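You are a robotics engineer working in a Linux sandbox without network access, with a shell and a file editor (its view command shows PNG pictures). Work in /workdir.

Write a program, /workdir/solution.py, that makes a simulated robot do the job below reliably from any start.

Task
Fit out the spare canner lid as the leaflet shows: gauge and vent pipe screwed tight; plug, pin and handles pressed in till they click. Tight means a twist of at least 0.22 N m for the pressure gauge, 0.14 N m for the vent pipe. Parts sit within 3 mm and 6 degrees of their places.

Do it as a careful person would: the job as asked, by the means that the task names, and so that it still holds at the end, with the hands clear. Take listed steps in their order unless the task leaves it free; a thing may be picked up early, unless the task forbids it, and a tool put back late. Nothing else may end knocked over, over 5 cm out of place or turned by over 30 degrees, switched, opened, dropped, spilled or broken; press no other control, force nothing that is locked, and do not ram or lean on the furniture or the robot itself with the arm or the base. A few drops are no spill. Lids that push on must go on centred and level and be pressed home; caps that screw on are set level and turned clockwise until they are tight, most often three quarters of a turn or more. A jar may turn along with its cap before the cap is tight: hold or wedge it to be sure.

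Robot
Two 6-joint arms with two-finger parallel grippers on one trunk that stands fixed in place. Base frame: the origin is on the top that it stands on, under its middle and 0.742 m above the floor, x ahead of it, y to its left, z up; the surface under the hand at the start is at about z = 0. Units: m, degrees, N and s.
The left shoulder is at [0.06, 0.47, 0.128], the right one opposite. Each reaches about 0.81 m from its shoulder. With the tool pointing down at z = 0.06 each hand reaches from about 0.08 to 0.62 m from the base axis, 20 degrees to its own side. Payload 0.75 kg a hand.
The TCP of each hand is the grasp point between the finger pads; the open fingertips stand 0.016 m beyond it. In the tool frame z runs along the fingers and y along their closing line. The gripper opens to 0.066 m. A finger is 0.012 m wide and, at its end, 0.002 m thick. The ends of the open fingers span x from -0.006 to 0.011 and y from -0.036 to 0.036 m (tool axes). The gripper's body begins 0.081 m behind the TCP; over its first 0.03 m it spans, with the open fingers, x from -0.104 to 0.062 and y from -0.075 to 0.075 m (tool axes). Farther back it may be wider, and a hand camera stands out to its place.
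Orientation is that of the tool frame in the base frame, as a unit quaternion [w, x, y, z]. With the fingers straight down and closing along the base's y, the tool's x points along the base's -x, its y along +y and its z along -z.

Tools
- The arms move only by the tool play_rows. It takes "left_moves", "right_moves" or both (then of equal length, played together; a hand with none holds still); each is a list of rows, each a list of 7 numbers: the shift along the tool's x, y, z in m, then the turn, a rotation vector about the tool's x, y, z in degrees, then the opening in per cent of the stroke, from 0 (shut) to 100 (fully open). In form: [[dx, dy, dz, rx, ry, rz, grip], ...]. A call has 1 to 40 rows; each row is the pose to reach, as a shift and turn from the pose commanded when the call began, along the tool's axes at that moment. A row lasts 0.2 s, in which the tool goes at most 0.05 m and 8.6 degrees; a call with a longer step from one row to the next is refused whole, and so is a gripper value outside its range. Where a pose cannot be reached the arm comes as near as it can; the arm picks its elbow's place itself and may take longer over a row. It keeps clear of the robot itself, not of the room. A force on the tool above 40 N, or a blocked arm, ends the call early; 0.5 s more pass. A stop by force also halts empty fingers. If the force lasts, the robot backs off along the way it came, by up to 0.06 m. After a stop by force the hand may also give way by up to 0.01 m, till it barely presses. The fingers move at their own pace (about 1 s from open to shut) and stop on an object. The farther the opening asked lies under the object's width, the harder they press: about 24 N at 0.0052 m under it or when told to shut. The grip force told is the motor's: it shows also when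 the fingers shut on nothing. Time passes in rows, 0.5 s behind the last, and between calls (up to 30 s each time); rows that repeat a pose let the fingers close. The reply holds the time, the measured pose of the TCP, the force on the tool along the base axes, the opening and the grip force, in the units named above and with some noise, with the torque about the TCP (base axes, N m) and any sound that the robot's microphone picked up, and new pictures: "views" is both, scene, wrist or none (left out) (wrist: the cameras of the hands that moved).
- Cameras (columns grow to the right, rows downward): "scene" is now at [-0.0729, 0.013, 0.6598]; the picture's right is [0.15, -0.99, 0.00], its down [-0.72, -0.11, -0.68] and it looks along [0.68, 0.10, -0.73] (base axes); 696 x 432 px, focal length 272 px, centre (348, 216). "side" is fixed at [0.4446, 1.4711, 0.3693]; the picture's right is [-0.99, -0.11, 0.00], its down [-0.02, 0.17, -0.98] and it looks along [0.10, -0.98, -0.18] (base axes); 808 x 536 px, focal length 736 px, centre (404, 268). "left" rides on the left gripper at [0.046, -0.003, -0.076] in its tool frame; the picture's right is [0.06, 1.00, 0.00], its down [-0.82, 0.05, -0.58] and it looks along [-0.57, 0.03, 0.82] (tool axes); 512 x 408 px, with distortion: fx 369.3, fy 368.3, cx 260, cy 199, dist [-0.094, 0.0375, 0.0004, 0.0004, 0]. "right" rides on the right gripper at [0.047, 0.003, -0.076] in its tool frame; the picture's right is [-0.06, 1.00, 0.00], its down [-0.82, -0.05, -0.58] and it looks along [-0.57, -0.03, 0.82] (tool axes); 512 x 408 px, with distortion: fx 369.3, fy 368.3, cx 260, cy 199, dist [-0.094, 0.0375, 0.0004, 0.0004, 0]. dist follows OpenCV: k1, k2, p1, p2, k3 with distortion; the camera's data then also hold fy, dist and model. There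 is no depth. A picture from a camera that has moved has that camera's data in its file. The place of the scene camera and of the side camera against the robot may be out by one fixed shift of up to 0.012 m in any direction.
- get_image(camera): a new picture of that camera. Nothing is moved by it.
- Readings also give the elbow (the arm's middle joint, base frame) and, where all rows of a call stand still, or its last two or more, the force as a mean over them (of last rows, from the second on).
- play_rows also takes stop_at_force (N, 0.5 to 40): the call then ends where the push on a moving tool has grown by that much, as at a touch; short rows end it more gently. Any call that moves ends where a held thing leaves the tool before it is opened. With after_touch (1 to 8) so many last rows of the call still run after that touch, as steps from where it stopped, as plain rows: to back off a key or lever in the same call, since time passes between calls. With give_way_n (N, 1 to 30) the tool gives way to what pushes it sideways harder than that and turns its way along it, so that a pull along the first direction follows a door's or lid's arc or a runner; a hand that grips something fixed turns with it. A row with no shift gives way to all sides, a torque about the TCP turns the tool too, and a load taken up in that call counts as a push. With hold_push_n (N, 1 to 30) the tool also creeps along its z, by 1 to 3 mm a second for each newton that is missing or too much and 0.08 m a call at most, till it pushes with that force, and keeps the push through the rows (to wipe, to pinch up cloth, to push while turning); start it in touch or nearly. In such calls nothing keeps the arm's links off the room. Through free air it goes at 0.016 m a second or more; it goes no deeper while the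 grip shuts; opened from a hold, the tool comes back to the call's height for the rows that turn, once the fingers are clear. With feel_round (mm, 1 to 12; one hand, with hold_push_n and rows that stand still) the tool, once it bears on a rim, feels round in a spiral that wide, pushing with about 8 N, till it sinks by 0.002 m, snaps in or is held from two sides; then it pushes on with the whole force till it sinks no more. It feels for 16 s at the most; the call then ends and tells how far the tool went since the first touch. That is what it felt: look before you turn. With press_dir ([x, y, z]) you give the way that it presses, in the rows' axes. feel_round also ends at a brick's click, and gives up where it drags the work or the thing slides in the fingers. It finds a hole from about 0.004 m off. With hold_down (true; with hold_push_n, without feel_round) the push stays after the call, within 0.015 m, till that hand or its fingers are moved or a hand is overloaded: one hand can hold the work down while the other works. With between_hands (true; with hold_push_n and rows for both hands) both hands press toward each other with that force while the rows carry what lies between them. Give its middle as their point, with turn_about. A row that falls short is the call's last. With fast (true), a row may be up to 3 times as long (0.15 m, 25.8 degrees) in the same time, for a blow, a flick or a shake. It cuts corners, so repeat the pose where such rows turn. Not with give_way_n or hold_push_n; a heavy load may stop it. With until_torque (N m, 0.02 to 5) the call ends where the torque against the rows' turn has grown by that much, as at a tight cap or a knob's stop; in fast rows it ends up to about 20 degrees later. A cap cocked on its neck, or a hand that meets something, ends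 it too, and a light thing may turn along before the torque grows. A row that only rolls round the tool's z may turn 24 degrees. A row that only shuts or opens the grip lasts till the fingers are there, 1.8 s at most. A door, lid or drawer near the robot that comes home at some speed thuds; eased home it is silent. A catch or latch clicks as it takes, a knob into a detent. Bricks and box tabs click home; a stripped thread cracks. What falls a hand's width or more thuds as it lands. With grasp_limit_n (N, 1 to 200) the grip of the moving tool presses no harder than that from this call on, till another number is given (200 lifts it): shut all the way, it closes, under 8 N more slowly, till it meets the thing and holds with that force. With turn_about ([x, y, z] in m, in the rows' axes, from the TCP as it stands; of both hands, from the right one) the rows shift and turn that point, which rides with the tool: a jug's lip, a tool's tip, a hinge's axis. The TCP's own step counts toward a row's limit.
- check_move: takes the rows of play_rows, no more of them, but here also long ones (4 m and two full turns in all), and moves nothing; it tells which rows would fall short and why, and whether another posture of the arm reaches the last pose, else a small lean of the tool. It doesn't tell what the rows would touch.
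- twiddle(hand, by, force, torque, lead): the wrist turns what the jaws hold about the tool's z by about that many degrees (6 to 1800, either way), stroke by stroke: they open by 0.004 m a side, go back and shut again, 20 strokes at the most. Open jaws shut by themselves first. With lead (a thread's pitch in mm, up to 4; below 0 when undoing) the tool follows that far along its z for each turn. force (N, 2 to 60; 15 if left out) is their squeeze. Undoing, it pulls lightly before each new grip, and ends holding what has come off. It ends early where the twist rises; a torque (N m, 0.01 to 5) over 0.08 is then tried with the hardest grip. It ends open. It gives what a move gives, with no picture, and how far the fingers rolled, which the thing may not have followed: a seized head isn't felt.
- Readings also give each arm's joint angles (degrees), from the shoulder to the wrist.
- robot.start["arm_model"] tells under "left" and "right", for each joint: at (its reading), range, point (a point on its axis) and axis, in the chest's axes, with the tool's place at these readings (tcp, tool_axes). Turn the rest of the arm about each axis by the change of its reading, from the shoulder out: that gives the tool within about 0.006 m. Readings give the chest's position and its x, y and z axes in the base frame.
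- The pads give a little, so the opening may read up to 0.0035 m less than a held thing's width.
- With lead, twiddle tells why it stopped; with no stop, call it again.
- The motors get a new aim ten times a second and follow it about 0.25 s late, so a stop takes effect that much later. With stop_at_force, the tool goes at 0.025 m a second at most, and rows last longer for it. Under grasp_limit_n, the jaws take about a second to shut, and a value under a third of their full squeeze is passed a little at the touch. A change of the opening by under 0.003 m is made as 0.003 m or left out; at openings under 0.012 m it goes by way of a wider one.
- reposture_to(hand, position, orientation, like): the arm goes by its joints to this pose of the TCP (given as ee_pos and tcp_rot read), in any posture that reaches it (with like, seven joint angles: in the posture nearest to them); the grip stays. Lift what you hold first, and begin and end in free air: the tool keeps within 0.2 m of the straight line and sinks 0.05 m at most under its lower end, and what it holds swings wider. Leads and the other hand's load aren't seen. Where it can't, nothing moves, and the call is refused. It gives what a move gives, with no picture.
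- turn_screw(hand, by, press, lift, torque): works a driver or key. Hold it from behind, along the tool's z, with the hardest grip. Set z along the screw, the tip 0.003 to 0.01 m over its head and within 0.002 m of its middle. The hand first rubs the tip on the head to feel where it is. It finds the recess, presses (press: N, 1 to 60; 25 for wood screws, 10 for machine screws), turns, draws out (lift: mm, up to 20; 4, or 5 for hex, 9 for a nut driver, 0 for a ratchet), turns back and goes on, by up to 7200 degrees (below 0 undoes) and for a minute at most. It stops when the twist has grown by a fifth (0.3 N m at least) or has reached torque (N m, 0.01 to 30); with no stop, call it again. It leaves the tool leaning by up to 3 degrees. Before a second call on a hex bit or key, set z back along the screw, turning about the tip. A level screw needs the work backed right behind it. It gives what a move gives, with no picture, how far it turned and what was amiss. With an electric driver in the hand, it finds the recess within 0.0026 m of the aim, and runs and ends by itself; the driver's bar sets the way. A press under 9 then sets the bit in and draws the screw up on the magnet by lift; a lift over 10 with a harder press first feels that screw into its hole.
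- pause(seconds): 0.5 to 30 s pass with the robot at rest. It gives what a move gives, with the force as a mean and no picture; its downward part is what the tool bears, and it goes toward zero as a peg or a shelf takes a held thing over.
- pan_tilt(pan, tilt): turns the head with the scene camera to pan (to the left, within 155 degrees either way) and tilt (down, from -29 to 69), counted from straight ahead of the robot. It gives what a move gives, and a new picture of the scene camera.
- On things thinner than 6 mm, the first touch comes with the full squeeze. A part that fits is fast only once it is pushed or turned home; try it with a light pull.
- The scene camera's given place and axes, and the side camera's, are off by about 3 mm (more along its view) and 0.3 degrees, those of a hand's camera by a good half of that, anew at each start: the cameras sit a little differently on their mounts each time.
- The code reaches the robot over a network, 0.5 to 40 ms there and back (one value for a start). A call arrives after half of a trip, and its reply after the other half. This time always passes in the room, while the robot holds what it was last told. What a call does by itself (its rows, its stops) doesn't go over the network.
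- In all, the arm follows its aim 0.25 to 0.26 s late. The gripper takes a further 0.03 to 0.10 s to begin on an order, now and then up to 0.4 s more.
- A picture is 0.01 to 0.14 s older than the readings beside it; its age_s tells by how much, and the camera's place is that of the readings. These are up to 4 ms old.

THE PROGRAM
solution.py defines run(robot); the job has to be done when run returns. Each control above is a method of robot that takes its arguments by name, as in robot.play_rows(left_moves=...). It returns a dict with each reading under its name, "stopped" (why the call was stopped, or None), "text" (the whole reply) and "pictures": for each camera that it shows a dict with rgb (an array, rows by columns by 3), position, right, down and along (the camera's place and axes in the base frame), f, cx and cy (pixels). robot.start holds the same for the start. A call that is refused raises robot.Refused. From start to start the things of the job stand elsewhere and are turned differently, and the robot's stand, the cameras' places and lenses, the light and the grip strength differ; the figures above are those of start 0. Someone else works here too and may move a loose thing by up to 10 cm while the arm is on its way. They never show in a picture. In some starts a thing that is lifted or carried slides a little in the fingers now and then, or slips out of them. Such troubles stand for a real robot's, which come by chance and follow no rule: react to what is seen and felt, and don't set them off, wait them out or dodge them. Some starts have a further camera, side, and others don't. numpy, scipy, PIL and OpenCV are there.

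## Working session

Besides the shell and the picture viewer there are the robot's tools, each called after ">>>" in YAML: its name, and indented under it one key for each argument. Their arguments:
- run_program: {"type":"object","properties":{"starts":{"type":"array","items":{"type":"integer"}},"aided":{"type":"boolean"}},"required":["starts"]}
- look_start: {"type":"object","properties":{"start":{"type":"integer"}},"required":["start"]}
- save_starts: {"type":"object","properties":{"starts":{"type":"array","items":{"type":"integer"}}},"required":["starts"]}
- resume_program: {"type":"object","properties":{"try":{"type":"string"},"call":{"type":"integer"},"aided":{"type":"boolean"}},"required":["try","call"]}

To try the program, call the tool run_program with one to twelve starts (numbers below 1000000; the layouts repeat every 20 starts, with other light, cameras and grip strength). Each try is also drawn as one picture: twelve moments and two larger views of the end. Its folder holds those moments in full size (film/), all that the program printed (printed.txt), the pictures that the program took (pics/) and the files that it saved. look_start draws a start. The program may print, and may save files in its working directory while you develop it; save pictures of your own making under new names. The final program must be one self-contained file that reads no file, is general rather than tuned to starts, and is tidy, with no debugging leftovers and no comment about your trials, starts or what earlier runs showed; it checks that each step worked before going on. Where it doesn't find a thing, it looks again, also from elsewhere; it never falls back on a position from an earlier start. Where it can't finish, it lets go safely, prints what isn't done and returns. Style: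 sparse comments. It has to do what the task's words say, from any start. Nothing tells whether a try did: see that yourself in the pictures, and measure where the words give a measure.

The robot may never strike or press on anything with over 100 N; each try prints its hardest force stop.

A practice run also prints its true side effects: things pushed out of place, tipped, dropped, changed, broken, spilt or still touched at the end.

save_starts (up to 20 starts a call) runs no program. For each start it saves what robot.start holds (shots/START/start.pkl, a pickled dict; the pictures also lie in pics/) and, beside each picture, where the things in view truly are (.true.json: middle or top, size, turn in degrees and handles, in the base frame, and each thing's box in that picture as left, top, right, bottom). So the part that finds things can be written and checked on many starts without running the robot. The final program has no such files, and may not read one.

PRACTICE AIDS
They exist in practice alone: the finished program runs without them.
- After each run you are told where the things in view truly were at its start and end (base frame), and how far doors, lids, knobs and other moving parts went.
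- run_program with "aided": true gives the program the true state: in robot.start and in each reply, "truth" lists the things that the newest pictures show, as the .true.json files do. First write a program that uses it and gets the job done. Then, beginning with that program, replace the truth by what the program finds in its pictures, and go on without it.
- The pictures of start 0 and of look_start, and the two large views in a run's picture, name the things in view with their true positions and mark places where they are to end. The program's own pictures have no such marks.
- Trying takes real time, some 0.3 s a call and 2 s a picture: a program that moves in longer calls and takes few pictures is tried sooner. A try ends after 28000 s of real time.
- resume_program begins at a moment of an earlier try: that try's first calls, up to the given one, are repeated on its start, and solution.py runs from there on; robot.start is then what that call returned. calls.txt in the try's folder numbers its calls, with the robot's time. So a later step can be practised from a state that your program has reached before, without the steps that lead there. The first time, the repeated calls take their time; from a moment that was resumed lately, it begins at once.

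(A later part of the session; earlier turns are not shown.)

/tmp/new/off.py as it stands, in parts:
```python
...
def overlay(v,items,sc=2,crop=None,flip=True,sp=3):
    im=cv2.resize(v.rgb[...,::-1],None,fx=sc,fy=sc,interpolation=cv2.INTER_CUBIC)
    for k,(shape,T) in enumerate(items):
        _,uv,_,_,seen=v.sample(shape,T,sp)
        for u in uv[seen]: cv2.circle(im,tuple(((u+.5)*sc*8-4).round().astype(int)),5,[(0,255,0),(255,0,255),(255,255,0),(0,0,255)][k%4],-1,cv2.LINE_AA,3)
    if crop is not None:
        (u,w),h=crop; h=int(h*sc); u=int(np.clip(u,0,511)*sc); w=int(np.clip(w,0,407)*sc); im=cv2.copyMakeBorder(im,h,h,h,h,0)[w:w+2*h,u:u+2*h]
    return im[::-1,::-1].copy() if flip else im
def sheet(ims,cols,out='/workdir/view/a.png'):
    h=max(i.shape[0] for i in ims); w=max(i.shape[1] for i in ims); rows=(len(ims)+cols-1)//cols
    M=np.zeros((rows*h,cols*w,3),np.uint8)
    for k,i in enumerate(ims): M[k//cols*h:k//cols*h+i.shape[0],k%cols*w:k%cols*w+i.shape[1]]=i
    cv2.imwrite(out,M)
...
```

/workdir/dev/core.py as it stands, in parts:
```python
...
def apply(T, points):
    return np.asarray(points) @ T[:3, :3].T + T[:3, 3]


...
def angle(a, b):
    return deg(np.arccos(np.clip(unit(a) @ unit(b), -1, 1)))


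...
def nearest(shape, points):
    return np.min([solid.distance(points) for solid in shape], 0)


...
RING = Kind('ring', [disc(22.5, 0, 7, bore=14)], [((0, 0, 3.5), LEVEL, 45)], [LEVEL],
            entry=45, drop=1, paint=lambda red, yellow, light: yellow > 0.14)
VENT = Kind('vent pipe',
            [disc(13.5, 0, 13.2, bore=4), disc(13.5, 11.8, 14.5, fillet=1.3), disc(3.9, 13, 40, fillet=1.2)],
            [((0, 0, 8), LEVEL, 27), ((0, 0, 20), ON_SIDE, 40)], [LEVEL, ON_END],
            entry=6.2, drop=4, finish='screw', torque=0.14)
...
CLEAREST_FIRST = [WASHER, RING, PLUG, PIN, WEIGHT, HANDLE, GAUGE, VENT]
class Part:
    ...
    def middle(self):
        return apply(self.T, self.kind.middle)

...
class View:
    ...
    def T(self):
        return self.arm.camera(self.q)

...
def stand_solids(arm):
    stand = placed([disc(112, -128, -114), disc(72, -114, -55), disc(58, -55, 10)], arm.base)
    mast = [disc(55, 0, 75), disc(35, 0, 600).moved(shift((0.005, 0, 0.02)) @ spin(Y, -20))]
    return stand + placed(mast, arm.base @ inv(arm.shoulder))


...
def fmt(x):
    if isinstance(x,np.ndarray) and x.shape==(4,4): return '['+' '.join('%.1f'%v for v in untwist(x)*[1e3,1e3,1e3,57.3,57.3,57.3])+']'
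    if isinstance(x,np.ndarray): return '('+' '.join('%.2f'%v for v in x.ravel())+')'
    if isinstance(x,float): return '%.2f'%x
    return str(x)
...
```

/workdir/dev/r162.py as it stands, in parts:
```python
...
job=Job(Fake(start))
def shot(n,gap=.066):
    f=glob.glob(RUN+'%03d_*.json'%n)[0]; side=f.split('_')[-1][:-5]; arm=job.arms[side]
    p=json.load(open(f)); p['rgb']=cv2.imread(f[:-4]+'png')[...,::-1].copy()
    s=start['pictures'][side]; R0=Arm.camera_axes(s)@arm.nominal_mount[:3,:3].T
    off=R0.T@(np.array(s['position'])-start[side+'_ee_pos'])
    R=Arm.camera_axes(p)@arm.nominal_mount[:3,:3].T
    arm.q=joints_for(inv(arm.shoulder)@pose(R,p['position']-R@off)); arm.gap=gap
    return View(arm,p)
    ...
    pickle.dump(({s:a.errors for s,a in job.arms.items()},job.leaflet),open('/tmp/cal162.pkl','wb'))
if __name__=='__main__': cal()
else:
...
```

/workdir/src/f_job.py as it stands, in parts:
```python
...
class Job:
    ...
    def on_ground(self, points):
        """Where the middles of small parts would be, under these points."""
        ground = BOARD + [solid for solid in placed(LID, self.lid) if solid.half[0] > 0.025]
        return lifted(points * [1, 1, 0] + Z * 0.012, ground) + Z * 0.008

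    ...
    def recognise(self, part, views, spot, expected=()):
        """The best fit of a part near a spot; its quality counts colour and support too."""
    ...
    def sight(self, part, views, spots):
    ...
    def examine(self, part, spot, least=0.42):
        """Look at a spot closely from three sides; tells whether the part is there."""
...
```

```bash
cd /workdir && grep -n "def survey" -A62 src/f_job.py | grep -n "#D"; cd dev; cat > r1.py <<'E'
from r162 import *
def survey(ns,wanted,more):
    arm=job.arms['left']; views=[shot(n) for n in ns]
    xs, ys = np.arange(-0.225 - more, 0.255 + more, .004), np.arange(0.015 - more, 0.47 + more, .004)
    spots = job.on_ground(np.array([(x, y, 0) for x in xs for y in ys]))
    clear = nearest(job.leaflet + stand_solids(arm), spots) > 0.015
    spots=spots[clear & (np.hypot(*spots.T[:2]) > (0 if more else 0.145))]
    loose = [part for part in job.parts if part is wanted or part.side == 'left' and not part.placed]
    for part in loose: part.leads, part.T = part.holder if part.T is None else [part.middle()], None
    for part in sorted(loose, key=lambda part: (CLEAREST_FIRST.index(part.kind), part is wanted)): job.sight(part, views, spots)
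    return views
_r=job.recognise
def rec(part,views,spot,expected=()):
    f=_r(part,views,spot,expected)
    if part.kind in (VENT,RING): print('   rec',part.kind.name,len(views),fmt(spot*1e3),'->',fmt(apply(f.T,part.kind.middle)*1e3),'tilt %.0f q %.2f n %d'%(angle(f.T[:3,2],Z),f.quality,f.count))
    return f
job.recognise=rec
if __name__=='__main__':
    p=job.parts[2]; survey((579,581,583,586,590,592),p,0)
    vs=[shot(n) for n in (595,597,599)]; f=job.recognise(p,vs,p.leads[0])
    ims=[overlay(v,[(VENT.shape,f.T)]+[(RING.shape,r.T) for r in job.parts[4:6] if r.T is not None],1) for v in vs]
    job.look_round=lambda *a:vs; job.use=lambda s:job.arms[s]; job.examine(p,p.leads[0],.5); p.duds=[p.middle()]; p.T=None
    survey((649,651,653,655,657,660,663,666,669),p,.05)
    vs=[shot(n) for n in (672,674,676)]; f=job.recognise(p,vs,p.leads[0])
    sheet(ims+[overlay(v,[(VENT.shape,f.T)]+[(RING.shape,r.T) for r in job.parts[4:6] if r.T is not None],1) for v in vs],3)
E
time python3 r1.py
```

```text
19:230-                note_view('survey', views[-1])  #D
49:260-            say('  suspect', kind.name, spot * 1e3, len(near), fit.quality, apply(fit.T, kind.middle) * 1e3)  #D
55:266-        say('sight', kind.name, np.array([fit.quality for fit in fits]), part.T is not None and part.middle() * 1e3)  #D
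63:274-            note_view('round', views[-1], point=spot)  #D
   rec ring 2 (25.00 235.00 23.50) -> (24.14 235.87 23.03) tilt 19 q 0.82 n 281
0|2|0   suspect ring (25.00 235.00 23.50) 2 0.82 (24.14 235.87 23.03)
0|2|0 sight ring (0.82) (24.14 235.87 23.03)
   rec ring 2 (25.00 320.00 23.50) -> (24.07 320.19 22.34) tilt 1 q 0.75 n 209
0|3|0   suspect ring (25.00 320.00 23.50) 2 0.75 (24.07 320.19 22.34)
0|3|0 sight ring (0.75) (24.07 320.19 22.34)
0|6|0   suspect weight (107.00 303.00 20.00) 3 0.74 (107.46 304.02 36.77)
0|6|0 sight weight (0.74) (107.46 304.02 36.77)
0|11|0   suspect handle (-137.00 283.00 20.00) 3 0.79 (-142.70 278.37 20.80)
0|11|0 sight handle (0.79) (-142.70 278.37 20.80)
   rec vent pipe 2 (110.00 235.00 32.00) -> (125.54 235.18 8.26) tilt 102 q 0.14 n 118
0|12|0   suspect vent pipe (110.00 235.00 32.00) 2 0.14 (125.54 235.18 8.26)
   rec vent pipe 2 (139.00 379.00 20.00) -> (136.85 381.64 9.45) tilt 92 q 0.52 n 157
0|14|0   suspect vent pipe (139.00 379.00 20.00) 2 0.52 (136.85 381.64 9.45)
   rec vent pipe 1 (167.00 379.00 20.00) -> (145.18 381.11 11.84) tilt 92 q 0.34 n 108
0|15|0   suspect vent pipe (167.00 379.00 20.00) 1 0.34 (145.18 381.11 11.84)
   rec vent pipe 2 (111.00 367.00 20.00) -> (135.52 380.76 10.80) tilt 87 q 0.43 n 163
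0|16|0   suspect vent pipe (111.00 367.00 20.00) 2 0.43 (135.52 380.76 10.80)
   rec vent pipe 3 (3.00 231.00 20.00) -> (23.86 236.84 32.76) tilt 8 q 0.73 n 210
0|19|0   suspect vent pipe (3.00 231.00 20.00) 3 0.73 (23.86 236.84 32.76)
0|19|0 sight vent pipe (0.73 0.52 0.43) (23.86 236.84 32.76)
   rec vent pipe 3 (23.86 236.84 32.76) -> (23.73 236.04 34.08) tilt 3 q 0.49 n 342
   rec vent pipe 3 (23.86 236.84 32.76) -> (23.73 236.04 34.08) tilt 3 q 0.49 n 342
0|23|0 examine vent pipe 3 (0.49) (23.73 236.04 34.08) Traceback (most recent call last):
  File "/workdir/dev/r1.py", line 22, in <module>
    job.look_round=lambda *a:vs; job.use=lambda s:job.arms[s]; job.examine(p,p.leads[0],.5); p.duds=[p.middle()]; p.T=None
                                                                                                     ~~~~~~~~^^
  File "/workdir/dev/core.py", line 333, in middle
    return apply(self.T, self.kind.middle)
  File "/workdir/dev/core.py", line 50, in apply
    return np.asarray(points) @ T[:3, :3].T + T[:3, 3]
                                ~^^^^^^^^
TypeError: 'NoneType' object is not subscriptable

real	0m23.428s
user	0m23.132s
sys	0m0.237s
```

View /workdir/view/a.png

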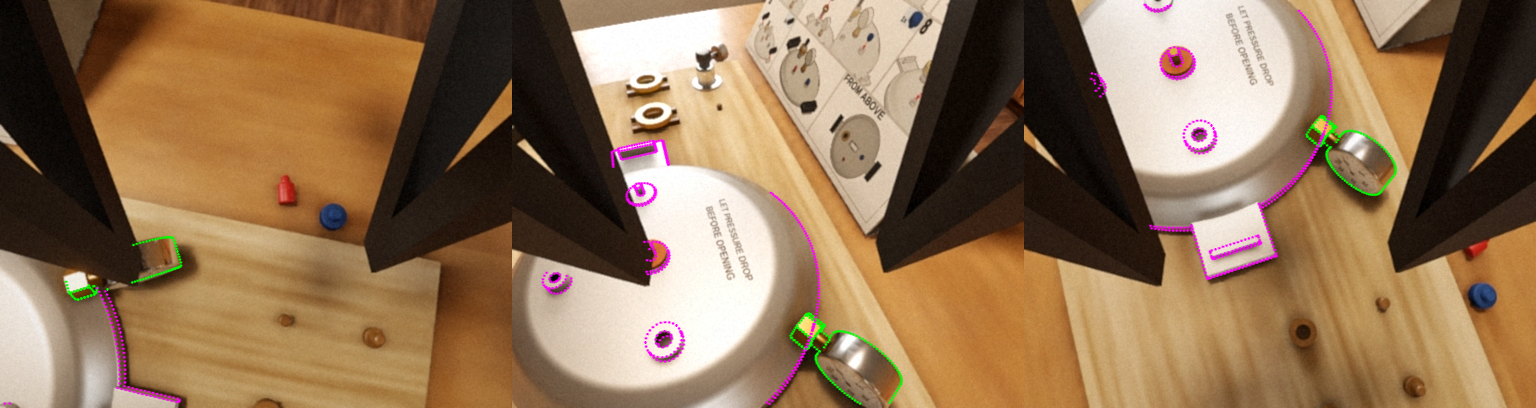

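```bash
cd /workdir; wc -l src/*.py; cat src/c_vision.py
```

```text
  102 src/a_math.py
  243 src/b_shapes.py
  305 src/c_vision.py
  283 src/d_arm.py
  269 src/e_plan.py
  669 src/f_job.py
   14 src/z_run.py
 1885 total
# ---------------------------------------------------------------- pictures

FINGER = np.array([[-22.9, 6.0, -44.4], [-1.1, -0.1, 15.2], [8.9, 0.15, 16.4], [16.9, 21.3, -27.1]]) * MM


class View:
    """One picture of a hand's camera; its pose follows the arm's current calibration."""

    def __init__(self, arm, picture):
        self.arm, self.q, self.gap, self.rgb = arm, arm.q.copy(), arm.gap, picture['rgb']
        self.focal = np.array([picture['f'], picture.get('fy', picture['f'])])
        self.centre = np.array([picture['cx'], picture['cy']])
        self.dist = picture.get('dist', np.zeros(5))
        self.size = np.array(self.rgb.shape[1::-1])
        self.smooth = cv2.GaussianBlur(self.rgb.astype(np.float32), (0, 0), 0.7)
        self.mean = cv2.GaussianBlur(self.smooth, (0, 0), 2.5) + 14
        self.free = self.past_fingers()
        self.maps = {}

    @property
    def T(self):
        return self.arm.camera(self.q)

    def project(self, points):
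        k1, k2, p1, p2, _ = self.dist
        n = points[..., :2] / np.maximum(points[..., 2:], MM)
        x, y, r2 = n[..., :1], n[..., 1:], (n * n).sum(-1, keepdims=True)
        skew = np.concatenate([2 * p1 * x * y + p2 * (r2 + 2 * x * x),
                               2 * p2 * x * y + p1 * (r2 + 2 * y * y)], -1)
        return (n * (1 + k1 * r2 + k2 * r2 * r2) + skew) * self.focal + self.centre

    def pixels(self, points):
        return self.project(apply(inv(self.T), points))

    def lookup(self, table, uv):
        u, v = np.moveaxis(np.clip(np.rint(uv), 0, self.size - 1).astype(int), -1, 0)
        return table[..., v, u]

    def finger(self, sign, mount):
        """Corners of a finger's outline in the camera's frame."""
        return apply(inv(mount), (FINGER + Y * self.gap / 2) * [1, sign, 1])

    def past_fingers(self):
        mask = np.ones(self.rgb.shape[:2], np.uint8)
        for sign in (1, -1):
            corners = self.finger(sign, self.arm.mount)
            edge = np.vstack([np.linspace(a, b, 12) for a, b in zip(corners, corners[1:])])
            edge = self.project(edge[np.abs(edge[:, 0] / edge[:, 2]) < 0.85])
            far = self.centre[0] + sign * 600
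            hull = np.vstack([[(far, 900), (edge[0, 0], 900)], edge, [(far, edge[-1, 1] - 25)]])
            cv2.fillPoly(mask, [np.rint(hull).astype(np.int32)], 0)
        mask[0] = mask[-1] = mask[:, 0] = mask[:, -1] = 0
        return cv2.erode(mask, np.ones((7, 7), np.uint8)) > 0

    def profile(self, image, uv, normals, steps):
        grid = uv[:, None] + normals[:, None] * steps[:, None]
        return cv2.remap(image, grid.astype(np.float32), None, cv2.INTER_LINEAR, borderMode=cv2.BORDER_REPLICATE)

    def mount_from_fingers(self):
        """How the camera sits against the fingers: normal equations for a twist of its mount."""
        def marks(x):
            points, tangents = [], []
            for sign in (1, -1):
                corners = self.finger(sign, twist(x) @ self.arm.nominal_mount)
                for a, b, n in zip(corners, corners[1:], (24, 7, 24)):
                    points.append(np.linspace(a, b, n)[1:-1])
                    tangents.append(np.tile((b - a) * sign, (n - 2, 1)))
            points, tangents = np.vstack(points), np.vstack(tangents)
            uv = self.project(points)
            return uv, unit(self.project(points + tangents * 1e-3) - uv)[:, ::-1] * [1, -1]

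        x = np.zeros(6)
        for reach in (30, 20, 10, 5, 3, 3):
            (uv, normals), s = marks(x), np.arange(-reach, reach + 0.1, 0.5)
            rise = np.maximum(np.diff(self.profile(self.smooth.mean(2), uv, normals, s)), 0)
            s = s[1:] - 0.25
            share = rise ** 2 * (np.abs(s - s[rise.argmax(1), None]) < 1.6)
            offset = (share * s).sum(1) / (share.sum(1) + 1e-9)
            weight = (rise.max(1) > 5) & (uv > 4).all(1) & (uv < self.size - 5).all(1)
            weight = weight / (1 + (offset / (0.3 * reach)) ** 2)
            J = np.array([((marks(x + step)[0] - uv) * normals).sum(1) for step in np.eye(6) * 1e-5]).T / 1e-5
            info = J.T @ (J * weight[:, None])
            pull = J.T @ (weight * offset) + info @ x
            x = np.linalg.solve(info + spread(2, 0.3), pull)
        return info, pull

    def sample(self, shape, T, spacing, others=()):
        """Edge points of a shape at T with their pixels, image normals and silhouette flags."""
        M = inv(self.T) @ T
        eye = inv(M)[:3, 3]
        points, tangents, outer = outline(shape, eye, spacing * norm(eye) / self.focal[0])
        uv = self.project(apply(M, points))
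        along = unit(self.project(apply(M, points + tangents * 1e-4)) - uv)
        seen = self.lookup(self.free, uv) & ~covered(others, apply(T, points), self.T[:3, 3])
        return points, uv, along[:, ::-1] * [1, -1], outer, seen

    @staticmethod
    def contrast(change, mean):
        """Colour change against the local colour; a change of hue counts more than one of shade."""
        size = norm(mean, axis=-1, keepdims=True)
        shade = (change * mean).sum(-1, keepdims=True) / size ** 2 * mean
        return (shade + 2.5 * (change - shade)) / size

    def nearest_edges(self, uv, normals, reach):
        """Offset to the likeliest edge along each normal, and how clear that edge is."""
        s = np.arange(-reach - 1, reach + 1.01, 0.5)
        along = normals[:, ::-1] * [1, -1]
        colours = sum(self.profile(self.smooth, uv + k * along, normals, s) for k in (-1.5, 0, 1.5)) / 3
        change, s = colours[:, 2:] - colours[:, :-2], s[1:-1]
        size = norm(change, axis=2)
        e = norm(self.contrast(change, self.profile(self.mean, uv, normals, s)), axis=2)
        peak = (size[:, 1:-1] >= size[:, :-2]) & (size[:, 1:-1] > size[:, 2:])
        liking = peak * (e / (e + 0.06) * np.exp(-(s / reach) ** 2))[:, 1:-1]
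        i, k = np.arange(len(uv)), liking.argmax(1) + 1
        a, b, c = size[i, k - 1], size[i, k], size[i, k + 1]
        offset = s[k] + 0.5 * np.clip(0.5 * (a - c) / np.minimum(a - 2 * b + c, -1e-9), -0.5, 0.5)
        return offset, peak[i, k - 1] * e[i, k] ** 2 / (e[i, k] ** 2 + 0.04 ** 2)

    def responses(self, slack, faint=0.025):
        """For eight directions: how much (of 255) of an edge facing that way lies within slack pixels."""
        if slack not in self.maps:
            image = cv2.GaussianBlur(self.smooth, (0, 0), 0.7)
            gx, gy = (self.contrast(cv2.Sobel(image, -1, *d) / 8, self.mean) for d in ((1, 0), (0, 1)))
            xx, yy, xy = (gx * gx).sum(2), (gy * gy).sum(2), (gx * gy).sum(2)
            kernel = cv2.getStructuringElement(cv2.MORPH_ELLIPSE, (2 * slack + 1,) * 2)
            maps = []
            for a in np.arange(8) * np.pi / 8:
                e = (np.cos(a) ** 2 * xx + np.sin(2 * a) * xy + np.sin(a) ** 2 * yy).astype(np.float32)
                e = self.free * e / (e + 6 * (xx + yy - e) + faint ** 2)
                maps.append(cv2.GaussianBlur(cv2.dilate(e, kernel), (0, 0), 0.3 + 0.6 * slack))
            self.maps[slack] = np.rint(255 * np.where(self.free, maps, 0.25)).astype(np.uint8)
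        return self.maps[slack]

    def shows(self, points):
        local = apply(inv(self.T), points)
        return self.lookup(self.free, self.project(local)) & (norm(local[..., :2], axis=-1) < local[..., 2])

    def silhouette(self, solids):
        mask = np.zeros(self.free.shape, np.uint8)
        for solid in solids:
            local = apply(inv(self.T), hull([solid], 0.02))
            local = local[norm(local[:, :2], axis=1) < 1.3 * local[:, 2]]
            if len(local) > 2:
                cv2.fillConvexPoly(mask, cv2.convexHull(np.rint(self.project(local)).astype(np.int32)), 1)
        return cv2.dilate(mask, np.ones((7, 7), np.uint8)) > 0

    def lines(self, solids):
        """Where the picture should show the edges of these solids."""
        mask = np.zeros(self.free.shape, np.uint8)
        _, uv, _, _, seen = self.sample(solids, np.eye(4), 2)
        for u, v in np.rint(uv[seen]).astype(int).tolist():
            cv2.circle(mask, (u, v), 4, 1, -1)
        return mask > 0

    def painted(self, kind):
        """Where the picture has the colour of this kind of part."""
        r, g, b = self.smooth.transpose(2, 0, 1)
        total = r + g + b + 30
        return self.free & kind.paint((r - g) / total, (g - b) / total, total / np.median(total[self.free]))

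    def score(self, uv, normals, slack):
        bins = np.rint(np.arctan2(normals[:, 1], normals[:, 0]) * 8 / np.pi).astype(int) % 8
        u, v = np.moveaxis(np.clip(np.rint(uv), 0, self.size - 1).astype(int), -1, 0)
        return self.responses(slack)[bins, v, u] / np.float32(255)


class Fit:
    """The pose of a shape that best matches the edges in some views, starting from a guess."""

    def __init__(self, shape, T, views, prior, reaches=(6, 4, 3, 2, 2), others=(), slop=0.0, spacing=3):
        guess, drift = T, np.zeros((len(views), 2))
        for reach in reaches:
            self.info, pull, found = np.zeros((6, 6)), np.zeros(6), []
            marks = []
            for view, d in zip(views, drift):
                points, uv, normals, outer, seen = view.sample(shape, T, spacing, others)
                if seen.sum() < 8:
                    found.append(None)
                    continue
                points, uv, normals, outer = points[seen], uv[seen], normals[seen], outer[seen]
                offset, clear = view.nearest_edges(uv + d, normals, reach)
                weight = np.where(outer, 1, 0.6)
                marks.append((weight * clear * np.exp(-(offset / 1.2) ** 2), weight))
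                weight = weight * clear / (1 + (offset / (0.35 * reach)) ** 2)
                M = inv(view.T) @ T
                J = np.array([((view.project(apply(M @ twist(step), points)) - uv) * normals).sum(1)
                              for step in np.eye(6) * 1e-5]).T / 1e-5
                J = np.c_[J, normals]
                H, g = J.T @ (J * weight[:, None]), J.T @ (weight * (offset + normals @ d))
                K = np.linalg.inv(H[6:, 6:] + np.eye(2) / (slop + 1e-3) ** 2)
                self.info += H[:6, :6] - H[:6, 6:] @ K @ H[6:, :6]
                pull += g[:6] - H[:6, 6:] @ K @ g[6:]
                found.append((K, H[6:, :6], g[6:]))
            x = np.linalg.solve(self.info + prior, pull + prior @ untwist(inv(T) @ guess))
            T = T @ twist(x)
            for k, terms in enumerate(found):
                if terms:
                    drift[k] = terms[0] @ (terms[2] - terms[1] @ x)
        self.T = T
        self.count = sum(len(w) for _, w in marks)
        self.quality = sum(m.sum() for m, _ in marks) / (sum(w.sum() for _, w in marks) + 5)


def peaks(scores, places, apart, count):
    """Indices of the best scores whose places lie apart from each other."""
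    scores, best = scores.astype(float), []
    while len(best) < count and np.isfinite(scores.max()):
        best.append(scores.argmax())
        scores[(np.abs(places - places[best[-1]]) < apart).all(1)] = -np.inf
    return best


def locate(shape, view, reach, turn, others=()):
    """Fit a shape that stands within reach (m) and turn (degrees) of where the view expects it."""
    points, _, normals, _, seen = view.sample(shape, np.eye(4), 8, others)
    if reach < 0.05:
        points, normals = points[seen], normals[seen]
    step = 4.5 * norm(view.T[:3, 3]) / view.focal[0]
    across = np.arange(-(reach // step), reach // step + 1) * step
    offsets = np.array(list(itertools.product(across, across, [0])))
    back = inv(view.T)
    guesses, scores = [], []
    for yaw, rise in itertools.product(np.arange(-turn, turn + 0.1, 3), (-0.01, 0, 0.01)):
        T = shift(Z * rise) @ spin(Z, yaw)
        for some in np.array_split(offsets, 1 + len(offsets) // 200):
            uv = view.project(apply(back, apply(T, points) + some[:, None]))
            scores.append(view.score(uv, normals, 3).mean(1))
        guesses.append(np.c_[offsets + Z * rise, np.zeros((len(offsets), 2)), np.full(len(offsets), rad(yaw))])
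    scores, guesses = np.concatenate(scores), np.vstack(guesses)
    fits = [Fit(shape, twist(guesses[k]), [view], spread(10, 4), (10, 8, 6, 4, 3, 2, 2), others, spacing=4)
            for k in peaks(scores, guesses, [1.5 * step, 1.5 * step, 1, 1, 1, 0.07], 4)]
    return max(fits, key=lambda fit: fit.quality)


def search(kind, views, centre, known, keep=6):
    """Likely poses of a part that rests on the table or the known solids, its middle near a point."""
    reach = [0.012 + 0.4 * kind.radius] * 2 + [0.018]
    pixel = min(norm(view.T[:3, 3] - centre) / view.focal[0] for view in views)
    slack = int(np.clip(0.06 * kind.radius / pixel, 2, 6))
    across = [np.arange(-(r // step), r // step + 1) * step for r, step in zip(reach, [1.5 * slack * pixel] * 3)]
    places = centre + np.stack(np.meshgrid(*across, indexing='ij'), -1).reshape(-1, 3)
    poses = np.array([pose(R, centre - R @ kind.middle) for R in kind.turns])
    low = np.array([(kind.hull @ T[2, :3]).min() + T[2, 3] - centre[2] for T in poses])
    afloat = np.minimum(places[:, 2], nearest(known, places)) + low[:, None]
    scores = -1.0 * (places[:, 2] + low[:, None] < -5 * MM) - 30 * np.maximum(afloat - 4 * MM, 0)
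    for view in views:
        cells, index = np.unique(np.rint((view.pixels(places) - view.pixels(centre)) / slack), axis=0,
                                 return_inverse=True)
        for T, score in zip(poses, scores):
            _, uv, normals, outer, _ = view.sample(kind.shape, T, 2.5 * slack)
            weight = np.where(outer, 1, 0.6)
            matches = view.score(uv + slack * cells[:, None], normals, slack) @ weight
            score += matches[index.ravel()] / (weight.sum() + 5)
        best = np.argsort(-scores.max(1))[:max(40, len(poses) // 2)]
        poses, scores = poses[best], scores[best]
    return [shift(places[score.argmax()] - centre) @ T for T, score in zip(poses[:keep], scores)]


def blobs(kind, views, masks, spots, count):
    """The spots where something of this size and colour shows outside the masks."""
    total, weight = np.zeros((2, len(spots)))
    for view, mask in zip(views, masks):
        def blurred(image):
            small = cv2.resize(image.astype(np.float32), None, fx=0.25, fy=0.25, interpolation=cv2.INTER_AREA)
            return cv2.resize(cv2.GaussianBlur(small, (0, 0), 190 * kind.radius), tuple(view.size))

        unknown, uv = ~mask, view.pixels(spots)
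        edges = np.array([blurred((e / 255) ** 2 * unknown * view.free) for e in view.responses(0, 0.06)])
        corners = np.sqrt(edges[:4] * edges[4:]).mean(0) * blurred(view.painted(kind) & unknown)
        trust = view.shows(spots) * view.lookup(blurred(view.free), uv) ** 2
        total += trust * view.lookup(corners, uv)
        weight += trust
    return [spots[k] for k in peaks(total / (weight + 0.3), spots, max(0.025, kind.radius), count) if total[k] > 0]


def sunk(kind, T, known):
    """How deep a part at T would be in the table, the board or the lid."""
    return max(0, -clearance(apply(T, kind.hull), 0, [solid for solid in known if solid.half[0] > 0.1]))


def merit(kind, fit, views, known):
    """How well a fitted part agrees with the edges and colours, and with what it has to rest on."""
    inside = apply(fit.T, kind.middle + 0.8 * (kind.hull - kind.middle))
    share = np.concatenate([view.lookup(view.painted(kind), view.pixels(inside))[view.shows(inside)] for view in views])
    colour = min(1, 0.4 + 2 * share.sum() / (len(share) + 1))
    afloat = clearance(apply(fit.T, kind.hull), 0, known)
    support = 1 / (1 + (afloat / 0.012) ** 4 + (sunk(kind, fit.T, known) / 0.006) ** 4)
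    on_edge, on_back = kind in (WASHER, RING) and abs(fit.T[2, 2]) < 0.4, kind is HANDLE and fit.T[2, 2] < -0.5
    return fit.quality * colour * support * 0.7 ** on_edge * 0.85 ** on_back * 0.8 ** (len(views) == 1)


def dial_side(T, views):
    """Positive if the gauge's printed dial lies on the side of its own y, negative if on the other."""
    u, v = np.mgrid[-24:25, -24:25] * MM
    evidence = 0
    for view, side in itertools.product(views, (1, -1)):
        face = apply(T, np.stack([u, np.full(u.shape, side * 11.2 * MM), v + 50 * MM], -1))
        square_on = side * T[:3, 1] @ unit(view.T[:3, 3] - face[24, 24])
        inside = (np.hypot(u, v) < 21 * MM) & view.shows(face)
        if 0.3 < square_on < 0.9 and inside.sum() > 400:
            grey = view.lookup(view.smooth.mean(2), view.pixels(face))
            ink = (cv2.morphologyEx(grey, cv2.MORPH_CLOSE, np.ones((5, 5))) - grey > 0.17 * grey + 12)[inside].mean()
            say('dial', side, square_on, ink, np.median(grey[inside]))  #D
            evidence += side * square_on * np.clip(ink / 0.05 - 1, -1, 1)
    return evidence
```

```bash
cd /workdir; sed -n 1,420p src/f_job.py
```

```text
# ---------------------------------------------------------------- the job

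class Wrench:
    """A hand that stands over a part on its stud and turns it, stroke by stroke, with the last joint."""

    def __init__(self, job, arm, part):
        self.arm, self.part, kind = arm, part, part.kind
        grasp = part.grasp = Grasp(kind, 0, 0, 0, 4.5 if kind.round else 13)
        grasp.opening = grasp.width + 9 * MM if kind.round else STROKE
        postures = [q for q in (arm.joints(part.T @ spin(Z, a) @ grasp.T) for a in (0, 180)) if q is not None]
        if not postures:
            raise Trouble('out of reach')
        self.posture, self.square, planner = postures[0][:5], deg(postures[0][5]), Planner(job, arm, part)
        runs = itertools.groupby(range(-168, 169, 4),
                                 lambda roll: planner.room([self.over(roll)], grasp.opening) > 3.5 * MM)
        window = max((list(run) for free, run in runs if free), key=len, default=[])
        if len(window) < (5 if kind.round else 55):
            raise Trouble('no room to turn it')
        self.low, self.high = window[0], window[-1]
        say('window', self.low, self.high)  #D
        arm.fingers(grasp.opening)
        job.go(arm, arm.joints(self.over(self.first_roll(), 0.042), margin=0))
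        arm.slide(self.over(self.first_roll(), 0.022), step=0.006)

    def over(self, roll, height=0.0):
        return shift(Z * height) @ self.arm.tool(np.r_[self.posture, rad(roll)])

    def first_roll(self):
        return self.low + (0 if self.part.kind.round else (self.square - self.low) % 180)

    def take_hold(self, roll):
        arm, grasp = self.arm, self.part.grasp
        if abs(deg(arm.q[5]) - roll) > 3 or not arm.opening:
            arm.fingers(grasp.opening)
            if not self.part.kind.round:
                arm.slide(self.over(deg(arm.q[5]), 0.022), step=0.008)
            arm.roll(roll, 20)
        if (arm.tool() - self.over(roll))[2, 3] > 4 * MM:
            arm.slide(self.over(roll), step=0.004)
        arm.settle(self.over(roll), within=(0.8, 0.8, 1), tilt=2, tries=5)
        arm.fingers(0)
        self.square = deg(arm.q[5])
        if not grasp.fits(arm.gap):
            raise Trouble('missed')

    def turned(self):
        by = deg(self.arm.q[5]) - self.square
        self.part.T, self.square = self.part.T @ spin(Z, -by), self.square + by
        return by

    def start(self, back):
        """Press the part onto its thread and turn it back by up to so many degrees, as long as it runs freely."""
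        arm = self.arm
        self.take_hold(self.low + back + (self.square - self.low - back) % 180)
        arm.slide(shift(-Z * 2 * MM) @ arm.tool(), step=0.001, touching=True)
        for force in (6, 10, 14):
            if arm.bear(force, np.zeros(3)) or arm.force[2] > 8:
                break
        say('  bear', arm.tool()[:3, 3] * 1e3, arm.force, force)  #D
        for _ in range(int(back) + 3):
            if deg(arm.q[5]) < self.square - back + 0.5 or arm.torque < -0.22:
                break
            arm.play([arm.aim - ROLL * rad(1)] * 2)
            say('    back', deg(arm.q[5]) - self.square, arm.torque)  #D
        self.turned()

    def tighten(self):
        """The joint's own friction shows in the torque, so a good deal more than needed is asked for."""
        arm, needed = self.arm, self.part.kind.torque
        total, wanted, least = 0, 1.5 * needed + 0.1, needed + 0.11
        while total < 1500:
            if total or not arm.holds():
                self.take_hold(self.first_roll())
            stopped = arm.roll(self.high, 7, may_stop=True, until_torque=needed + 0.07)
            most = arm.torque
            for _ in range(5 * stopped):
                if most > wanted or arm.aim[5] > rad(self.high + 2) or not arm.holds():
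                    break
                arm.play([arm.aim + ROLL * rad(2)] * 2)
                most = max(most, arm.torque)
                say('    step', deg(arm.q[5]), arm.torque)  #D
            total += max(self.turned(), 20)
            say('  stroke', total, arm.tool()[:3, 3] * 1e3, most, arm.gap * 1e3)  #D
            if not self.part.grasp.fits(arm.gap):
                raise Trouble('the fingers slid off')
            if most > wanted:
                print(f'The {self.part.kind.name} is tight: the wrist reads {most:.2f} N m.')
                return
            if most > least:
                wanted = max(wanted - 0.025, least)
        raise Trouble('it does not get tight')


class Job:
    def __init__(self, robot):
        self.faults = Trouble, robot.Refused
        self.arms = {side: Arm(robot, side) for side in ('left', 'right')}
        self.lid, self.leaflet = np.eye(4), behind_leaflet(12, 70)
        self.weight = Part(WEIGHT, 'left', (0, 72, 73.2))
        self.parts = [Part(WASHER, 'right', (0, 0, 56.4), holder=(100, -310, 22)),
                      Part(GAUGE, 'right', (0, 0, 60.4)),
                      Part(VENT, 'left', (0, 72, 55.3), holder=(110, 235, 32)),
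                      self.weight,
                      Part(RING, 'left', (0, 72, 77.3), holder=(25, 235, 23.5)),
                      Part(RING, 'left', (0, 72, 84.3), holder=(25, 320, 23.5)),
                      Part(PLUG, 'right', (0, -72, 54.4)),
                      Part(PIN, 'right', (-72, 0, 54.3)),
                      Part(HANDLE, 'left', (0, 160.4, 28.2)),
                      Part(HANDLE, 'right', (0, -160.4, 28.2))]

    # the scene, and getting about in it

    def other(self, arm):
        return self.arms['right' if arm.side == 'left' else 'left']

    def clicks(self):
        return sum(arm.clicks for arm in self.arms.values())

    def known(self, without=None):
        solids = BOARD + HOLDERS + placed(LID, self.lid) + [s for arm in self.arms.values() for s in stand_solids(arm)]
        return solids + [solid for part in self.parts if part is not without for solid in part.solids()]

    def scene(self, arm, without=None):
        """Everything that this arm has to keep clear of."""
        return self.known(without) + self.leaflet + arm_solids(self.other(arm))

    def seat(self, part):
        seat = self.lid @ part.seat
        if part.kind is RING and self.weight.done:
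            seat[:2, 3] = self.weight.middle()[:2]
        return seat

    def on_seat(self, part):
        """The part on its seat, turned as it is now."""
        return self.seat(part) @ spin(Z, yaw_of(inv(self.seat(part)) @ part.T))

    def on_ground(self, points):
        """Where the middles of small parts would be, under these points."""
        ground = BOARD + [solid for solid in placed(LID, self.lid) if solid.half[0] > 0.025]
        return lifted(points * [1, 1, 0] + Z * 0.012, ground) + Z * 0.008

    def go(self, arm, q, held=None):
        load = np.zeros((0, 3)) if held is None else apply(held.in_hand, held.kind.hull[::3])
        stops = None if q is None else Planner(self, arm, held).route(q, load)
        if stops is None:
            raise Trouble('no free way')
        arm.swing(*stops)

    def park(self, arm):
        if np.abs(arm.q - arm.parking).max() > rad(4):
            self.go(arm, arm.parking)

    def use(self, side):
        self.park(self.other(self.arms[side]))
        return self.arms[side]

    def use_nearer(self, part):
        part.side = min(self.arms, key=lambda side: norm(self.arms[side].base[:3, 3] - part.middle()))
        return self.use(part.side)

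    # looking

    def calibrate(self, arm):
        g = arm.sign
        plan = [((0, 0.04 * g, 0.04), -60 * g, -5, 0.33), ((0, 0.06 * g, 0.04), -10 * g, -15, 0.25),
                ((0, 0.16 * g, 0.03), 10 * g, 10, 0.24), ((0, 0.06 * g, 0.04), -75 * g, 25, 0.24),
                ((0, 0.07 * g, 0.04), -120 * g, -15, 0.23), ((0, 0.14 * g, 0.03), -170 * g, 0, 0.25)]
        for point, yaw, pitch, distance in plan * 2:
            q = arm.joints(arm.aimed_at(np.array(point), yaw, pitch, distance if arm.sightings else 0.33))
            if q is None or len(arm.sightings) == len(plan):
                continue
            arm.swing(q)
            view = arm.look()
            if not arm.sightings:
                arm.sight, (arm.finger_info, arm.finger_pull) = view, view.mount_from_fingers()
            fit = locate(LID, view, *((0.02, 3) if arm.sightings else (0.13, 12)))
            note_view('cal', view, quality=fit.quality)  #D
            if fit.quality > 0.42:
                arm.calibrate(view, fit)
        arm.swing(arm.parking)
        if len(arm.sightings) < 3:
            raise Trouble('cannot find the lid')

    def find_leaflet(self):
        """Parts may lie close beside the leaflet; until its corner is seen it gets a wide berth."""
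        views, known = self.look_round(self.use('right'), np.array([0.19, 0, 0.03]), 0.1), self.known()
        fits = [Fit(LEAFLET, on_table(locate(LEAFLET, view, 0.048, 3, known).T), views,
                    spread((10, 10, 0.3), (0.05, 0.05, 2)), (16, 10, 6, 4, 3, 2), known) for view in views]
        fit = max(fits, key=lambda fit: fit.quality, default=None)
        say('leaflet', fit and fit.quality, fit and fit.count, fit and apply(fit.T, (0.19, 0.01, 0)) * 1e3)  #D
        if fit and fit.quality > 0.6 and fit.count > 150:
            self.leaflet = placed(behind_leaflet(6, 8), fit.T)

    def recognise(self, part, views, spot, expected=()):
        """The best fit of a part near a spot; its quality counts colour and support too."""
        kind, known = part.kind, self.known(part)
        twins = [other.middle() for other in self.parts
                 if other.kind is kind and other is not part and other.T is not None]
        guesses = expected or search(kind, views, spot, known)
        if kind in (HANDLE, PLUG, PIN) and not expected:
            head = kind.grips[0][0]
            guesses += [T @ head @ spin(X, 180) @ inv(head) for T in guesses[:3]]
        reaches = (10, 8, 6, 4, 3, 2, 2) if kind.radius > 0.03 else (6, 4, 3, 2, 2)
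        fits = [Fit(kind.shape, T, views, spread(8, 15), reaches, known, slop=1) for T in guesses]
        for fit in fits:
            fit.T = tidy(kind, fit.T)
            middle = apply(fit.T, kind.middle)
            apart = [norm(middle - twin) for twin in twins] + [solid.distance(middle) for solid in self.leaflet]
            fit.quality = merit(kind, fit, views, known) * (min(apart) > 3.5 * MM)
        return max(fits, key=lambda fit: fit.quality)

    def survey(self, side, wanted, more):
        """Look over one side from above; every loose part there gets leads to where it may lie."""
        arm = self.use(side)
        more = more if arm.surveys else 0

        def area(step):
            xs, ys = np.arange(-0.225 - more, 0.255 + more, step), np.arange(0.015 - more, 0.47 + more, step)
            spots = self.on_ground(np.array([(x, y * arm.sign, 0) for x in xs for y in ys]))
            clear = nearest(self.leaflet + stand_solids(arm), spots) > 0.015
            return spots[clear & (np.hypot(*spots.T[:2]) > (0 if more else 0.145))]

        views, spots = [], area(0.004)
        for q in Planner(self, arm).overviews(area(0.03), (0, 30, 15, 45)[arm.surveys % 4]):
            stops = Planner(self, arm).route(q)
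            if stops:
                arm.swing(*stops)
                arm.fingers(STROKE)
                views.append(arm.look())
                note_view('survey', views[-1])  #D
        arm.surveys += 1
        loose = [part for part in self.parts if part is wanted or part.side == side and not part.placed]
        for part in loose:
            part.leads, part.T = part.holder if part.T is None else [part.middle()], None
        if wanted.tried:
            wanted.leads = wanted.leads + wanted.falls + [apply(self.seat(wanted), wanted.kind.middle)]
        for part in sorted(loose, key=lambda part: (CLEAREST_FIRST.index(part.kind), part is wanted)):
            self.sight(part, views, spots)

    def suspects(self, part, views, spots):
        """Its leads, then things of its sort beside the known ones, then on top of those."""
        known, stands = self.known(), [solid for arm in self.arms.values() for solid in stand_solids(arm)]
        small = [solid for solid in known if solid.half[0] < 0.08] + stands
        yield from part.leads
        yield from blobs(part.kind, views, [view.silhouette(small) for view in views], spots, 3 + len(part.duds) // 3)
        masks = [view.lines(known) | view.silhouette(stands + self.leaflet) for view in views]
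        yield from blobs(part.kind, views, masks, spots, 5 + len(part.duds) // 3)

    def sight(self, part, views, spots):
        kind, fits, seen = part.kind, [], []
        for spot in self.suspects(part, views, spots):
            near = [view for view in views if view.shows(spot)]
            if not near or any(norm(spot - other) < 0.3 * kind.radius for other in seen):
                continue
            around = spot + kind.hull[::5] - kind.middle
            near.sort(key=lambda view: norm(view.T[:3, 3] - spot) - view.shows(around).mean())
            seen.append(spot)
            fit = self.recognise(part, near[:3], spot)
            fit.quality *= 0.8 ** sum(norm(apply(fit.T, kind.middle) - dud) < 0.02 for dud in part.duds)
            say('  suspect', kind.name, spot * 1e3, len(near), fit.quality, apply(fit.T, kind.middle) * 1e3)  #D
            fits.append(fit)
            if len(near) > 1 and fit.quality > 0.7:
                break
        fits = sorted((fit for fit in fits if fit.quality > 0.38), key=lambda fit: -fit.quality)[:3]
        part.T, part.leads = fits[0].T if fits else None, [apply(fit.T, kind.middle) for fit in fits]
        say('sight', kind.name, np.array([fit.quality for fit in fits]), part.T is not None and part.middle() * 1e3)  #D

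    def look_round(self, arm, spot, radius):
        views = []
        for stops in itertools.islice(Planner(self, arm).viewpoints(spot, radius), 3):
            arm.swing(*stops)
            arm.fingers(STROKE)
            views.append(arm.look())
            note_view('round', views[-1], point=spot)  #D
        return views

    def track_lid(self, views, reach=0.03, turn=15):
        """The lid may slide on its board, and what is fitted to it goes along. Tells whether it was found."""
        hiding = [solid for part in self.parts for solid in part.solids()]
        hiding += [solid for part in self.parts if part.in_hand is not None
                   for solid in placed(part.kind.shape, self.arms[part.side].tool() @ part.in_hand)]

        def fitted(T):
            prior = spread((3, 3, 0.02), (0.01, 0.01, 1))
            return Fit(LID, T, views, prior, (8, 6, 4, 3, 2), hiding, slop=0.05, spacing=5)

        def worth(fit):
            return fit.quality - np.abs(untwist(inv(self.lid) @ fit.T)) @ [1, 1, 0, 0, 0, 0.1] * 0.12 / reach

        fits = [fitted(self.lid)]
        if fits[0].count < 50:
            return True
        if fits[0].quality < 0.52:
            moves = [on_table(locate(placed(LID, self.lid), view, reach, turn, hiding).T) for view in views]
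            fits += [fitted(move @ self.lid) for move in moves]
        fit = max(fits, key=worth)
        say('lid', np.array([f.quality for f in fits]), fit.count, fit.T, lid_truth(views[0].arm))  #D
        if fit.quality < 0.38 + 5 / (fit.count + 1):
            return False
        for part in self.parts:
            if part.done:
                part.T = fit.T @ inv(self.lid) @ part.T
        self.lid = fit.T
        return True

    def find_lid(self, arm, held=None):
        """Look for the lid from farther off."""
        for yaw in (-60, -100, -20):
            self.go(arm, arm.joints(arm.aimed_at(np.array([0, 0.04 * arm.sign, 0.04]), yaw * arm.sign, -5, 0.33)), held)
            if self.track_lid([arm.look()], 0.12, 45):
                return
        raise Trouble('cannot find the lid')

    def examine(self, part, spot, least=0.42):
        """Look at a spot closely from three sides; tells whether the part is there."""
        if abs(spot[1]) > 0.19:
            part.side = 'left' if spot[1] > 0 else 'right'
        views = self.look_round(self.use(part.side), spot, part.kind.radius)
        if len(views) < 2:
            return False
        fits = []
        if part.placed:
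            if not self.track_lid(views):
                self.find_lid(self.arms[part.side])
            fits.append(self.recognise(part, views, spot, [part.T, self.on_seat(part)]))
        if not fits or fits[0].quality < 0.55:
            fits.append(self.recognise(part, views, spot))
        fit = max(fits, key=lambda fit: fit.quality)
        note('fit', T=fit.T, kind=part.kind.name, n=len(views))  #D
        say('examine', part.kind.name, len(views), np.array([f.quality for f in fits]), apply(fit.T, part.kind.middle) * 1e3, truth_of(self.arms[part.side], part, fit.T))  #D
        if fit.quality < least:
            part.T, part.placed = None, False
            return False
        part.T, part.views = fit.T, views
        if part.kind is GAUGE and dial_side(fit.T, views) > 0:
            part.T = fit.T @ spin(Z, 180)
        for other in self.parts:
            loose = other is not part and other.T is not None and not other.done
            if loose and norm(other.middle() - spot) < 0.04 + other.kind.radius:
                fit = self.recognise(other, views, other.middle())
                other.T = fit.T if fit.quality > 0.4 else None
        return True

    def find(self, part):
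        """Find a part exactly: where it was last seen, else by looking over the table again."""
        own, far = part.side, self.other(self.arms[part.side]).side
        part.leads = ([] if part.T is None else [part.middle()]) + part.leads[1:]
        for side, more in ((None, 0), (own, 0.05), (own, 0.05), (far, 0.05), (own, 0.15), (far, 0.15), (own, 0.1)):
            if side:
                self.survey(side, part, more)
            while part.leads:
                part.duds.append(part.leads.pop(0))
                if self.examine(part, part.duds[-1], 0.42 if part.placed or more > 0.05 else 0.5):
                    part.leads, part.duds = [], []
                    return
        raise Lost('cannot find the ' + part.kind.name)

    def seated(self, part, drop=None):
        off, drop = inv(self.seat(part)) @ part.T, part.kind.drop if drop is None else drop
        say('off', off, angle(off[:3, 2], Z)) if part.placed else 0  #D
        mm, degrees = (2.5, 5) if part.kind is WEIGHT else (3.8, 8)
        return (norm(off[:2, 3]) < mm * MM and -4 * MM < off[2, 3] < drop + 3.2 * MM
                and angle(off[:3, 2], Z) < degrees and (part.kind is not HANDLE or abs(off[1, 0]) < 0.12))

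    # handling

    def pick(self, part, grasp):
        arm, kind = self.arms[part.side], part.kind
        part.tried.append(part.T @ grasp.T)
        arm.fingers(grasp.opening)
        self.go(arm, arm.joints(part.T @ grasp.T @ shift(-Z * 0.045)))
        view, known = arm.look(), self.known(part)
        alone = Fit(kind.shape, part.T, [view], spread(1.5, 2), (8, 6, 4, 3, 2), known)
        both = Fit(kind.shape, part.T, part.views + [view] * 2, spread(3, 5), others=known, slop=1.5)
        note_view('pre', view, T=alone.T, kind=kind.name)  #D
        say('pre', alone.quality, alone.count, both.quality, inv(part.T) @ alone.T, inv(part.T) @ both.T)  #D
        if alone.count > 30 and (alone.quality < 0.3 or norm(apply(alone.T, kind.middle) - part.middle()) > 5 * MM):
            raise Trouble('it has moved')
        part.T, part.grasp = both.T, grasp
        at = part.T @ grasp.T
        arm.slide(at @ shift(-Z * 0.012), step=0.008)
        arm.settle(at @ shift(-Z * 0.012), grasp.pad, within=(1.2, 1.2, 2), tilt=1.5, tries=4)
        arm.slide(at, step=0.003)
        arm.settle(at, grasp.pad, within=(0.7, 0.7, 0.7), tries=6)
        part.taken_at, part.taken_from, part.clicks = arm.tool(), part.T, self.clicks()
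        say('at', inv(at) @ arm.tool())  #D
        if norm(apply(part.taken_at, grasp.pad) - apply(at, grasp.pad)) > 3 * MM:
            raise Trouble('something is in the way')
        arm.fingers(0)
        say('grip', inv(at) @ arm.tool(), arm.gap * 1e3, grasp.width * 1e3, arm.reply[arm.side + '_grip_force'])  #D
        if not grasp.fits(arm.gap):
            raise Trouble('missed')
        arm.slide(shift(Z * 0.014) @ part.taken_at, step=0.005)
        if part.placed and (arm.tool() - part.taken_at)[2, 3] < 4 * MM:
            raise Trouble('it is stuck')
        arm.slide(shift(Z * 0.035) @ part.taken_at, step=0.005)
        gripped = inv(part.taken_at) @ part.T
        part.in_hand, part.T, part.placed = gripped, None, False
        self.check_hold(part)
        if norm((part.in_hand - gripped) @ grasp.frame[:, 3]) > 6.5 * MM:
            raise Trouble('it is sliding out of the fingers')

    def check_hold(self, part):
        """See how the part sits in the fingers now. The pads keep it centred and square to them."""
        arm, grasp = self.arms[part.side], part.grasp
        view = arm.look()
        if not grasp.fits(arm.gap):
            raise Trouble('it slipped')
        held = part.in_hand @ grasp.frame
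        held = shift(-Y * held[1, 3]) @ held @ pose(rot(rotvec(turn_onto(Y, held[1, :3])) * grasp.squared))
        shape, guess = placed(part.kind.shape, inv(grasp.frame)), arm.tool() @ held
        prior = spread((1.5, 0.3, 1.5), np.where(grasp.squared, 0.2, 3))
        ray = np.r_[unit(apply(inv(guess), view.T[:3, 3])), 0, 0, 0]

        def fitted(reach, x=0, z=0, pitch=0, depth=1.0):
            fit = Fit(shape, guess @ shift(np.array([x, 0, z]) * MM) @ spin(Y, pitch), [view],
                      prior + np.outer(ray, ray) / (depth * MM) ** 2, (reach, min(reach, 6), 4, 3, 2))
            change = untwist(inv(guess) @ fit.T)
            return fit.quality - 8 * norm(change[:3]) - 12 * abs(change @ ray) - 0.2 * norm(change[3:]), fit
```

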